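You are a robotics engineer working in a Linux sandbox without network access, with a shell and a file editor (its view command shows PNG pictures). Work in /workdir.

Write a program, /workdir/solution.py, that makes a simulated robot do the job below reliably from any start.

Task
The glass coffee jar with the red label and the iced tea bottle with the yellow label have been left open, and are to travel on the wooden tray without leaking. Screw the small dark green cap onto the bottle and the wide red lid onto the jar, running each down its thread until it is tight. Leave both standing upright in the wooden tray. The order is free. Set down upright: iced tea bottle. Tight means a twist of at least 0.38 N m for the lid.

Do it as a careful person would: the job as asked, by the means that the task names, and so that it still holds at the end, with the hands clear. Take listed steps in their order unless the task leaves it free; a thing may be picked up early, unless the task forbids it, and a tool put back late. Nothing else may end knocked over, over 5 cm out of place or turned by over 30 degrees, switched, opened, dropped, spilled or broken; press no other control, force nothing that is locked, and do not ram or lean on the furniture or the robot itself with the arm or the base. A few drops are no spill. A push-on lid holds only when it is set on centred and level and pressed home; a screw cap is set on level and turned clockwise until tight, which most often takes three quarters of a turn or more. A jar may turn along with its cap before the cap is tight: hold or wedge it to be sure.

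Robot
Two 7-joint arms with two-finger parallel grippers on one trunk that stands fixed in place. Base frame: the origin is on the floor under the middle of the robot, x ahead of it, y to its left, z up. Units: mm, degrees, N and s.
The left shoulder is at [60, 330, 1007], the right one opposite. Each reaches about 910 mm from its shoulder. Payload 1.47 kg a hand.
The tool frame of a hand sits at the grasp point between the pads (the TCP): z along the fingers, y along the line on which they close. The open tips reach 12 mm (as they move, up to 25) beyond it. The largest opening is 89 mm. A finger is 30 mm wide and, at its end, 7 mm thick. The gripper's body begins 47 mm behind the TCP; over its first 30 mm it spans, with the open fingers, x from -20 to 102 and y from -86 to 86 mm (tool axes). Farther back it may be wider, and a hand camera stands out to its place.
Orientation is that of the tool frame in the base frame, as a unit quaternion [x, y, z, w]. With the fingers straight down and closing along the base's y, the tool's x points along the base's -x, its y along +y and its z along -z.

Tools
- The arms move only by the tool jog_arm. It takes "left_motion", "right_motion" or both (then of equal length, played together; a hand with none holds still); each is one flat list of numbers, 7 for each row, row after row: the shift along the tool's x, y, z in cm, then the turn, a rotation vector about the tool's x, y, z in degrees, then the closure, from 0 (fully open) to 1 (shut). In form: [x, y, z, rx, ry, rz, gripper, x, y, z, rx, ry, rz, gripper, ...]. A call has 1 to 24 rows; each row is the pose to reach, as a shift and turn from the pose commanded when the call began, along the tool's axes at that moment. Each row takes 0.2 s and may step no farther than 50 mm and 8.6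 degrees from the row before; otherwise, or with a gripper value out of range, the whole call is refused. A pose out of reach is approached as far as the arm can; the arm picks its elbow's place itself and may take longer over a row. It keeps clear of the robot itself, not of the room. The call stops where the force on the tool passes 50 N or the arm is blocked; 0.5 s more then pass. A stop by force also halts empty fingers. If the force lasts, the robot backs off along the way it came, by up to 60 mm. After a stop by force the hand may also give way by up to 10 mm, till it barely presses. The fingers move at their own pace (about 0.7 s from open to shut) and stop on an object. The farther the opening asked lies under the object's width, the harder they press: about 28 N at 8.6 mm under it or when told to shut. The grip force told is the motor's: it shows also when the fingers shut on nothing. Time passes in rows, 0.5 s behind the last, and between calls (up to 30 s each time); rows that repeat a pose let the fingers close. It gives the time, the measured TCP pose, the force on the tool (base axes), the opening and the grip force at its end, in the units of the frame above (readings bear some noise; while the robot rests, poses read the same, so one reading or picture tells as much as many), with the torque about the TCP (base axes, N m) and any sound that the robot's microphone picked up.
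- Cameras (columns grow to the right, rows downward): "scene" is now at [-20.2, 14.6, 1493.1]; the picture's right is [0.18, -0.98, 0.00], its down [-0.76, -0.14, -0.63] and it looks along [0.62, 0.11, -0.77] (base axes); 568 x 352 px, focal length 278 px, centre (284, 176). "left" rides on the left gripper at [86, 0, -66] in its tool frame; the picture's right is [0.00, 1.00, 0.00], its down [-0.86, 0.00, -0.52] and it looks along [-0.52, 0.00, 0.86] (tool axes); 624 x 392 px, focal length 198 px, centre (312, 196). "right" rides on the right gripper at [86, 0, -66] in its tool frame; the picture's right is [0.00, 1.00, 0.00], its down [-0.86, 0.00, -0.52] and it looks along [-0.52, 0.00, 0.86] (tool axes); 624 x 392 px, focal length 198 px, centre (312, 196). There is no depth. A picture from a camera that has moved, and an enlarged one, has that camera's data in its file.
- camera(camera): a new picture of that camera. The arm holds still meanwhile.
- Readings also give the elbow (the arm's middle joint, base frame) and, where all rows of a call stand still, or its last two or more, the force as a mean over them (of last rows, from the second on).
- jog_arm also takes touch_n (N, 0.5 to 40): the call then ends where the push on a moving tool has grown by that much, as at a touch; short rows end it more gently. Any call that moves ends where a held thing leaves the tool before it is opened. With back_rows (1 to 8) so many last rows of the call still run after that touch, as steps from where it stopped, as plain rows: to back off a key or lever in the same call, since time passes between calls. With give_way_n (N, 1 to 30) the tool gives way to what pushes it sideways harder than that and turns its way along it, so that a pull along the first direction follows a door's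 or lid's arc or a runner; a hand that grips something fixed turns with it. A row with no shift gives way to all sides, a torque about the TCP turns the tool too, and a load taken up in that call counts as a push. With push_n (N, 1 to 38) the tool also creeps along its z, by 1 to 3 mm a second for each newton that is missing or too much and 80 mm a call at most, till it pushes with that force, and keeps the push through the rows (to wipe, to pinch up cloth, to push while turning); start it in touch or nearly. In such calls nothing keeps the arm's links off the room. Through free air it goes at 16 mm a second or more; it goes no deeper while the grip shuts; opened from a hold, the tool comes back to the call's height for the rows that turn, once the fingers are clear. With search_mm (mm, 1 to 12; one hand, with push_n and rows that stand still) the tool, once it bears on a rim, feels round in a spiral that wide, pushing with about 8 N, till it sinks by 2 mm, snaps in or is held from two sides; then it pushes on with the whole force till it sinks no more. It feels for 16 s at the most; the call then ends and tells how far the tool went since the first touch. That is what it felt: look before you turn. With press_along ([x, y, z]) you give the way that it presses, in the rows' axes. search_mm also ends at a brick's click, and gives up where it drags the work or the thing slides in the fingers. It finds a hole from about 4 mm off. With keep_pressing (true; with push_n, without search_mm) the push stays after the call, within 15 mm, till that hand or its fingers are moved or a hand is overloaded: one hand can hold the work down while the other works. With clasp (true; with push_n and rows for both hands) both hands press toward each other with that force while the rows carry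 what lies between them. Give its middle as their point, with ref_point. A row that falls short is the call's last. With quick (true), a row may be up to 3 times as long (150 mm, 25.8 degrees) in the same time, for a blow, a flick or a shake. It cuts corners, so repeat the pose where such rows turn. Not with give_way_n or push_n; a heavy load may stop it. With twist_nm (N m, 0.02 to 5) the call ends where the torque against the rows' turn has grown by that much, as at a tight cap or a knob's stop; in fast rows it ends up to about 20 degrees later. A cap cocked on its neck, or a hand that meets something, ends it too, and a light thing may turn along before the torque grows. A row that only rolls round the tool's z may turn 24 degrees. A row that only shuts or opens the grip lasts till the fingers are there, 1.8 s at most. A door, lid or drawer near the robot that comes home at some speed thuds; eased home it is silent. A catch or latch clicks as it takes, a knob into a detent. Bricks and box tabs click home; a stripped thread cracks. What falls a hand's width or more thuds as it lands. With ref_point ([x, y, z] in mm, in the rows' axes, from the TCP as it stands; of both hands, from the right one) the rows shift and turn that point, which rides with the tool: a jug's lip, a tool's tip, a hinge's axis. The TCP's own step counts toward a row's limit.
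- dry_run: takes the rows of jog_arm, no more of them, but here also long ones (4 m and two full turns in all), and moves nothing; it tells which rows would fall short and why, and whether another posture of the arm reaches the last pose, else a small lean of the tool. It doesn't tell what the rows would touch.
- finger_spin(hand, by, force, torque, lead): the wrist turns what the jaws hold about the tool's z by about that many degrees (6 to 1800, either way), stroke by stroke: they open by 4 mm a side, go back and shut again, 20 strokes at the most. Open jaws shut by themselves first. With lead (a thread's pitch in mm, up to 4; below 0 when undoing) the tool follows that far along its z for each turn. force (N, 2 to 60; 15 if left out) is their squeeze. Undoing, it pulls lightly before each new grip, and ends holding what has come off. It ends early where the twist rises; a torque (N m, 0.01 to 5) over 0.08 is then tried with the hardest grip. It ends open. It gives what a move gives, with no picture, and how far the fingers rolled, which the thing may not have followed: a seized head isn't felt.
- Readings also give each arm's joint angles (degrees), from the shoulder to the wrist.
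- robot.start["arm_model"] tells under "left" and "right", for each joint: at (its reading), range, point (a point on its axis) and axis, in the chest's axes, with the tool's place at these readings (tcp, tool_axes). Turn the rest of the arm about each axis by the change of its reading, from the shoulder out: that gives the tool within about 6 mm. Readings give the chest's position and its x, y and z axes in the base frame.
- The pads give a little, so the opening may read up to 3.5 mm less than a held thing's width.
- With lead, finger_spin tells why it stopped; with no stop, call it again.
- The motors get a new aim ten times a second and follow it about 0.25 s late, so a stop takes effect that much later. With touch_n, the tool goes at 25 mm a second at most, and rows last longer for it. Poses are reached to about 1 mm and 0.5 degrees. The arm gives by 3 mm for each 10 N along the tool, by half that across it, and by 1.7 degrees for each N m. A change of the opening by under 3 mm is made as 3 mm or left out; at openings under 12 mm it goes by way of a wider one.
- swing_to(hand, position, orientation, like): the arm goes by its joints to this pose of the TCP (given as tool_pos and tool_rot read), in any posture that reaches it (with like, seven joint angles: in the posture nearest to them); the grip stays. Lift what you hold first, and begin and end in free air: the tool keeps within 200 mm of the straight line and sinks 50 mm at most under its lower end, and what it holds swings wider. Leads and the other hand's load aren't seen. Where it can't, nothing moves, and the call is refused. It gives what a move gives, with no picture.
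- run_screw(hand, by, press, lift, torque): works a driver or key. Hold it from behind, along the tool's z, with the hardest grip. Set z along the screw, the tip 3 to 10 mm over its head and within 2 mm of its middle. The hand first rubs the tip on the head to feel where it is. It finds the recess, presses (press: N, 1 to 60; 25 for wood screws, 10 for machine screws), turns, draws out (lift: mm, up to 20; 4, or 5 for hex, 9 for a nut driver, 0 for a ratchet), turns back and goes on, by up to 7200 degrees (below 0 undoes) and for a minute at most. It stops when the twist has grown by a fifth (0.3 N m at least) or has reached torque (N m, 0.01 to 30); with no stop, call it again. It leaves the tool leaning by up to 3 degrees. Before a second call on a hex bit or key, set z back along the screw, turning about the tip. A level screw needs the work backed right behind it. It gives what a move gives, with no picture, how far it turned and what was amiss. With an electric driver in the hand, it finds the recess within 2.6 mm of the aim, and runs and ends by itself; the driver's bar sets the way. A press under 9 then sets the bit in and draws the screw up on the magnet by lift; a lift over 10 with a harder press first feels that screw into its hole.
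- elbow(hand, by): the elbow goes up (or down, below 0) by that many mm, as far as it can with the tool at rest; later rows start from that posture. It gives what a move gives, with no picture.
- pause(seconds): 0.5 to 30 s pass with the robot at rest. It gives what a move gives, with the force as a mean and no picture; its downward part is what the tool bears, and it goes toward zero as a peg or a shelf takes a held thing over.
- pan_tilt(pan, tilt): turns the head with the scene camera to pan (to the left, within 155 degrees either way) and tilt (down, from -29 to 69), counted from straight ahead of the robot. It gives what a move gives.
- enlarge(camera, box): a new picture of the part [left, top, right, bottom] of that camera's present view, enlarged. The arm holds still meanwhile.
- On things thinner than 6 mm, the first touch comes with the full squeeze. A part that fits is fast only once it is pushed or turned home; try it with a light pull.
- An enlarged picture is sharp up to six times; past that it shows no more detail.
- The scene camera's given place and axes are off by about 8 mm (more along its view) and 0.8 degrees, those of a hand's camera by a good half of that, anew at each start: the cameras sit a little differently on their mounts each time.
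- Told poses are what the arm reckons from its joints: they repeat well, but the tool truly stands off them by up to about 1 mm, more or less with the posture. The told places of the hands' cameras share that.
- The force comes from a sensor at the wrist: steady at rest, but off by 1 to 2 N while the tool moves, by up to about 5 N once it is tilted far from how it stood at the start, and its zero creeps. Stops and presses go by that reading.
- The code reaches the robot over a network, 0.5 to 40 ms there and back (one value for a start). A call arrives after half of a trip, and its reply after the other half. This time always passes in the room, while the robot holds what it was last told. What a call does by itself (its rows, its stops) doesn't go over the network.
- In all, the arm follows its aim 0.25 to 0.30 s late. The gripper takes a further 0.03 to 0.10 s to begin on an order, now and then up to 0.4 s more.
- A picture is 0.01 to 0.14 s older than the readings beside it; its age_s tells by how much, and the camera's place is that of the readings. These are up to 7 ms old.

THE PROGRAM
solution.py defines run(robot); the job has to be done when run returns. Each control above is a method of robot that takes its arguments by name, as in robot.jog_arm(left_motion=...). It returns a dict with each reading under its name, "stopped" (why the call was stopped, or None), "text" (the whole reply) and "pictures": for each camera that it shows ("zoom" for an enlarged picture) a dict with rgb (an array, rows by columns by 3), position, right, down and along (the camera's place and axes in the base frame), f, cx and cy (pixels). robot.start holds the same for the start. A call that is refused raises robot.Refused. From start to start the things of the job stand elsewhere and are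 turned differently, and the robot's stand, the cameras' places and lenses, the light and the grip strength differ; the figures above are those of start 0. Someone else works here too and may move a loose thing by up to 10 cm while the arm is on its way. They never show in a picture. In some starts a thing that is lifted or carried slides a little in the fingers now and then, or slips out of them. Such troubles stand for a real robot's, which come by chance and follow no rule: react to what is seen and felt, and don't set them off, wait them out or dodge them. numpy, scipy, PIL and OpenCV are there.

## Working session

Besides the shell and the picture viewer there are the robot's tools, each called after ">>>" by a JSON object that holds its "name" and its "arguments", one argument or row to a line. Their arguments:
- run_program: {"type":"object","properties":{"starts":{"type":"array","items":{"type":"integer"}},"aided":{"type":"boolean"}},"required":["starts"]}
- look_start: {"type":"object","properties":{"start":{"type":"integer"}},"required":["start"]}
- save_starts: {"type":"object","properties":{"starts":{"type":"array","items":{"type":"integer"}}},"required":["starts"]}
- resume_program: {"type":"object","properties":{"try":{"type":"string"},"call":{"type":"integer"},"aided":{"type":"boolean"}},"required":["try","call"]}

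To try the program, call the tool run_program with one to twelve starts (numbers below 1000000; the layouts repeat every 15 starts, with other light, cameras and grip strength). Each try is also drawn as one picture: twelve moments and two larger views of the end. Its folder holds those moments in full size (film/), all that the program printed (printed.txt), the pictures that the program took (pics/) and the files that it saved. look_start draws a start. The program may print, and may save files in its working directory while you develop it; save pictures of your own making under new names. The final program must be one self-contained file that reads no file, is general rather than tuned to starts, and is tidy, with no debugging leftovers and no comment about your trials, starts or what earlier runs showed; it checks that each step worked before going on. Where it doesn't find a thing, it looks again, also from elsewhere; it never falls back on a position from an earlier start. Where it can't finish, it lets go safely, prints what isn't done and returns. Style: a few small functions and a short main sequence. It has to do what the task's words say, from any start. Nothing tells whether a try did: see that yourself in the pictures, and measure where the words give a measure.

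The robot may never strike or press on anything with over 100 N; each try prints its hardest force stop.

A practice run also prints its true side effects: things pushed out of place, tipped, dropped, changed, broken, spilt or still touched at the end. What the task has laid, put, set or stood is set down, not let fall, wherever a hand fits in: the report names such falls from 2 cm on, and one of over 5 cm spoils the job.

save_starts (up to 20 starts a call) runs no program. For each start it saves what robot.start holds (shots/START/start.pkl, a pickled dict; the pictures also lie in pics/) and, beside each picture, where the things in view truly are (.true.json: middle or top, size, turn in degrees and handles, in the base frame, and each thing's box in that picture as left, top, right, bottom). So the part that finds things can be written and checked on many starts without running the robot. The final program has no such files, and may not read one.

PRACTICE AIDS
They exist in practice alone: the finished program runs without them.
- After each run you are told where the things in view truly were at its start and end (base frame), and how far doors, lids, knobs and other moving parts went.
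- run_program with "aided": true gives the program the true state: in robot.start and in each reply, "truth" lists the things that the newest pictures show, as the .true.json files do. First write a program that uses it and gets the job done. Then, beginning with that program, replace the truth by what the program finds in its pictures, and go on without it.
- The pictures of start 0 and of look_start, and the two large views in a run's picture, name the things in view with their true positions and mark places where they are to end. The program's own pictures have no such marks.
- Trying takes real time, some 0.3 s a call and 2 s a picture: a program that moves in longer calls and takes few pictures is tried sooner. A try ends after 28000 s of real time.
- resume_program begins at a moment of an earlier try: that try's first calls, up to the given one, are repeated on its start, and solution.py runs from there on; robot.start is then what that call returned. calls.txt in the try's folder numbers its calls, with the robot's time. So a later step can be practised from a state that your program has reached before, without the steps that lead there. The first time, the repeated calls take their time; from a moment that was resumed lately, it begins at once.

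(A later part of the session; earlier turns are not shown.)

>>> {"name": "run_program", "arguments": {
  "starts": [1],
  "aided": true
}}

```text
start 1: the program ran to its end; ended at 254 s after 209 calls; force stops 0; side effects: none; picture: runs/011_start1/film.png
truly, at the start (base frame, mm): iced tea bottle middle [520.0, -113.0, 1001.0], turned -158.0 degrees; coffee jar middle [502.0, 78.0, 981.0], turned -115.0 degrees; tray top [827.0, -73.0, 909.0], turned 6.0 degrees; lid middle [440.0, -220.0, 907.0], turned -90.0 degrees
truly, at the end (base frame, mm): iced tea bottle middle [713.0, -155.0, 1010.0], turned -168.0 degrees; coffee jar middle [696.0, -17.0, 990.0], turned -114.0 degrees; tray top [827.0, -73.0, 909.0], turned 6.0 degrees; lid middle [713.0, -155.0, 1108.0], turned 13.0 degrees; sponge middle [650.0, 360.0, 916.0]
truly, parts that move: spray bottle trigger turns from 0 (shut) to 20 (open) degrees: -0 at the start, -0 to -0 on the way, -0 at the end
[-11.3 -39.8  -3.1 114.5  10.1  78.3 -23.9]
[  9.1 -42.3 -13.  115.3  -2.4  76.7 -12.4]
 pick [ 440. -220.  907.] 6.14433878028348 46.90467991783606
   held lift [-0.7  0.4 19.6] tilt 1 gap 40.2
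   held up [ 0.2 -0.5 20. ] tilt 0 gap 40.2
 hold [ 520. -113. 1001.] -8.92146932071168 58.604667589777975
   q [  43.1   10.5   28.1  133.6 -115.7   77.1  144.5] [ 115.2  244.  1287. ]
   gap 63.3 [  37.6   19.4   22.7  121.2 -125.8   70.   143. ]
   held over [-0.2 -0.4 19.7] tilt 0 gap 40.2
   held near [-0.  -0.7 19.7] tilt 1 gap 40.2
   seat -0.10000000000002274
   turn 80 -1.0 0.04
   turn 80 -1.7 0.02
   turn 80 -2.7 0.04
   turn 11 -2.8 -0.19
   tight [0.16, 0.25, 0.27, 0.33, 0.34, 0.34, 0.48, 0.76] -157.0
 carry gap 39.9 [ 16.8 -23.4   8.1 137.6   8.5  21.   -6.6]
    clift [   5.2    2.1 -101.6] 0 39.9 [ 0.2 -0.1 -4.6] [ 15.5 -25.    8.1 125.3   7.   34.5  -4.8]
    over [   6.1    1.7 -101.5] 1 39.9 [ 0.  -0.1 -4.2] [ 9.9  7.4  5.6 92.3 -1.2 35.1  0.7]
    stopped in row 8 (right hand): the force on the tool changed by as much as was asked; the commanded pose now lies on the row's line, as far along as the tool got [ 0.25327633 -0.11819078  0.25735931]
 pick [539. 220. 913.] -52.93345005343447 47.65645324716917
   held lift [ 0.5 -0.5  8.8] tilt 1 gap 65.5
   held up [ 0.1 -0.5 10. ] tilt 1 gap 65.5
 hold [502.  78. 981.] 7.7093899573614735 226.0517731676481
   q [  39.     5.    33.4  140.4 -113.    77.3  146.6] [  96.  -264.  1295.1]
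   gap 79.1 [  33.    14.1   27.   129.  -124.9   71.3  145.3]
   held over [ 1.  -0.2  9.8] tilt 0 gap 65.5
   held near [ 0.4 -0.5  9.9] tilt 1 gap 65.5
   seat 0.10000000000005116
   turn 80 -0.7 0.05
   turn 80 -1.7 0.06
   turn 80 -1.9 0.05
   turn 22 -2.5 -0.23
   tight [0.23, 0.33, 0.39, 0.45, 0.57] -115.0
 carry gap 64.8 [ 34.9 -20.7  -5.6 143.5  -5.9  12.1   4.1]
    clift [  4.6  -2.  -75.9] 0 64.8 [ 0.  -0.2 -4.9] [ 36.9 -24.6  -6.5 132.2  -6.6  27.3   5.1]
    over [  3.9  -1.9 -76. ] 0 64.8 [ 0.   0.  -4.5] [36.  18.5 -8.8 85.4  5.  31.5 -2.8]
    stopped in row 8 (left hand): the force on the tool changed by as much as was asked; the commanded pose now lies on the row's line, as far along as the tool got [-0.18924065 -0.38801806 -0.04264069]
```

```bash
cd /workdir; d=$(ls -d runs/* | tail -1); cat $d/printed.txt | cut -c1-220 | head -30
```

```text
[-11.3 -39.8  -3.1 114.5  10.1  78.3 -23.9]
[  9.1 -42.3 -13.  115.3  -2.4  76.7 -12.4]
 pick [ 440. -220.  907.] 6.14433878028348 46.90467991783606
   held lift [-0.7  0.4 19.6] tilt 1 gap 40.2
   held up [ 0.2 -0.5 20. ] tilt 0 gap 40.2
 hold [ 520. -113. 1001.] -8.92146932071168 58.604667589777975
   q [  43.1   10.5   28.1  133.6 -115.7   77.1  144.5] [ 115.2  244.  1287. ]
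   gap 63.3 [  37.6   19.4   22.7  121.2 -125.8   70.   143. ]
   held over [-0.2 -0.4 19.7] tilt 0 gap 40.2
   held near [-0.  -0.7 19.7] tilt 1 gap 40.2
   seat -0.10000000000002274
   turn 80 -1.0 0.04
   turn 80 -1.7 0.02
   turn 80 -2.7 0.04
   turn 11 -2.8 -0.19
   tight [0.16, 0.25, 0.27, 0.33, 0.34, 0.34, 0.48, 0.76] -157.0
 carry gap 39.9 [ 16.8 -23.4   8.1 137.6   8.5  21.   -6.6]
    clift [   5.2    2.1 -101.6] 0 39.9 [ 0.2 -0.1 -4.6] [ 15.5 -25.    8.1 125.3   7.   34.5  -4.8]
    over [   6.1    1.7 -101.5] 1 39.9 [ 0.  -0.1 -4.2] [ 9.9  7.4  5.6 92.3 -1.2 35.1  0.7]
    stopped in row 8 (right hand): the force on the tool changed by as much as was asked; the commanded pose now lies on the row's line, as far along as the tool got [ 0.25327633 -0.11819078  0.25735931]
 pick [539. 220. 913.] -52.93345005343447 47.65645324716917
   held lift [ 0.5 -0.5  8.8] tilt 1 gap 65.5
   held up [ 0.1 -0.5 10. ] tilt 1 gap 65.5
 hold [502.  78. 981.] 7.7093899573614735 226.0517731676481
   q [  39.     5.    33.4  140.4 -113.    77.3  146.6] [  96.  -264.  1295.1]
   gap 79.1 [  33.    14.1   27.   129.  -124.9   71.3  145.3]
   held over [ 1.  -0.2  9.8] tilt 0 gap 65.5
   held near [ 0.4 -0.5  9.9] tilt 1 gap 65.5
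   seat 0.10000000000005116
   turn 80 -0.7 0.05
```

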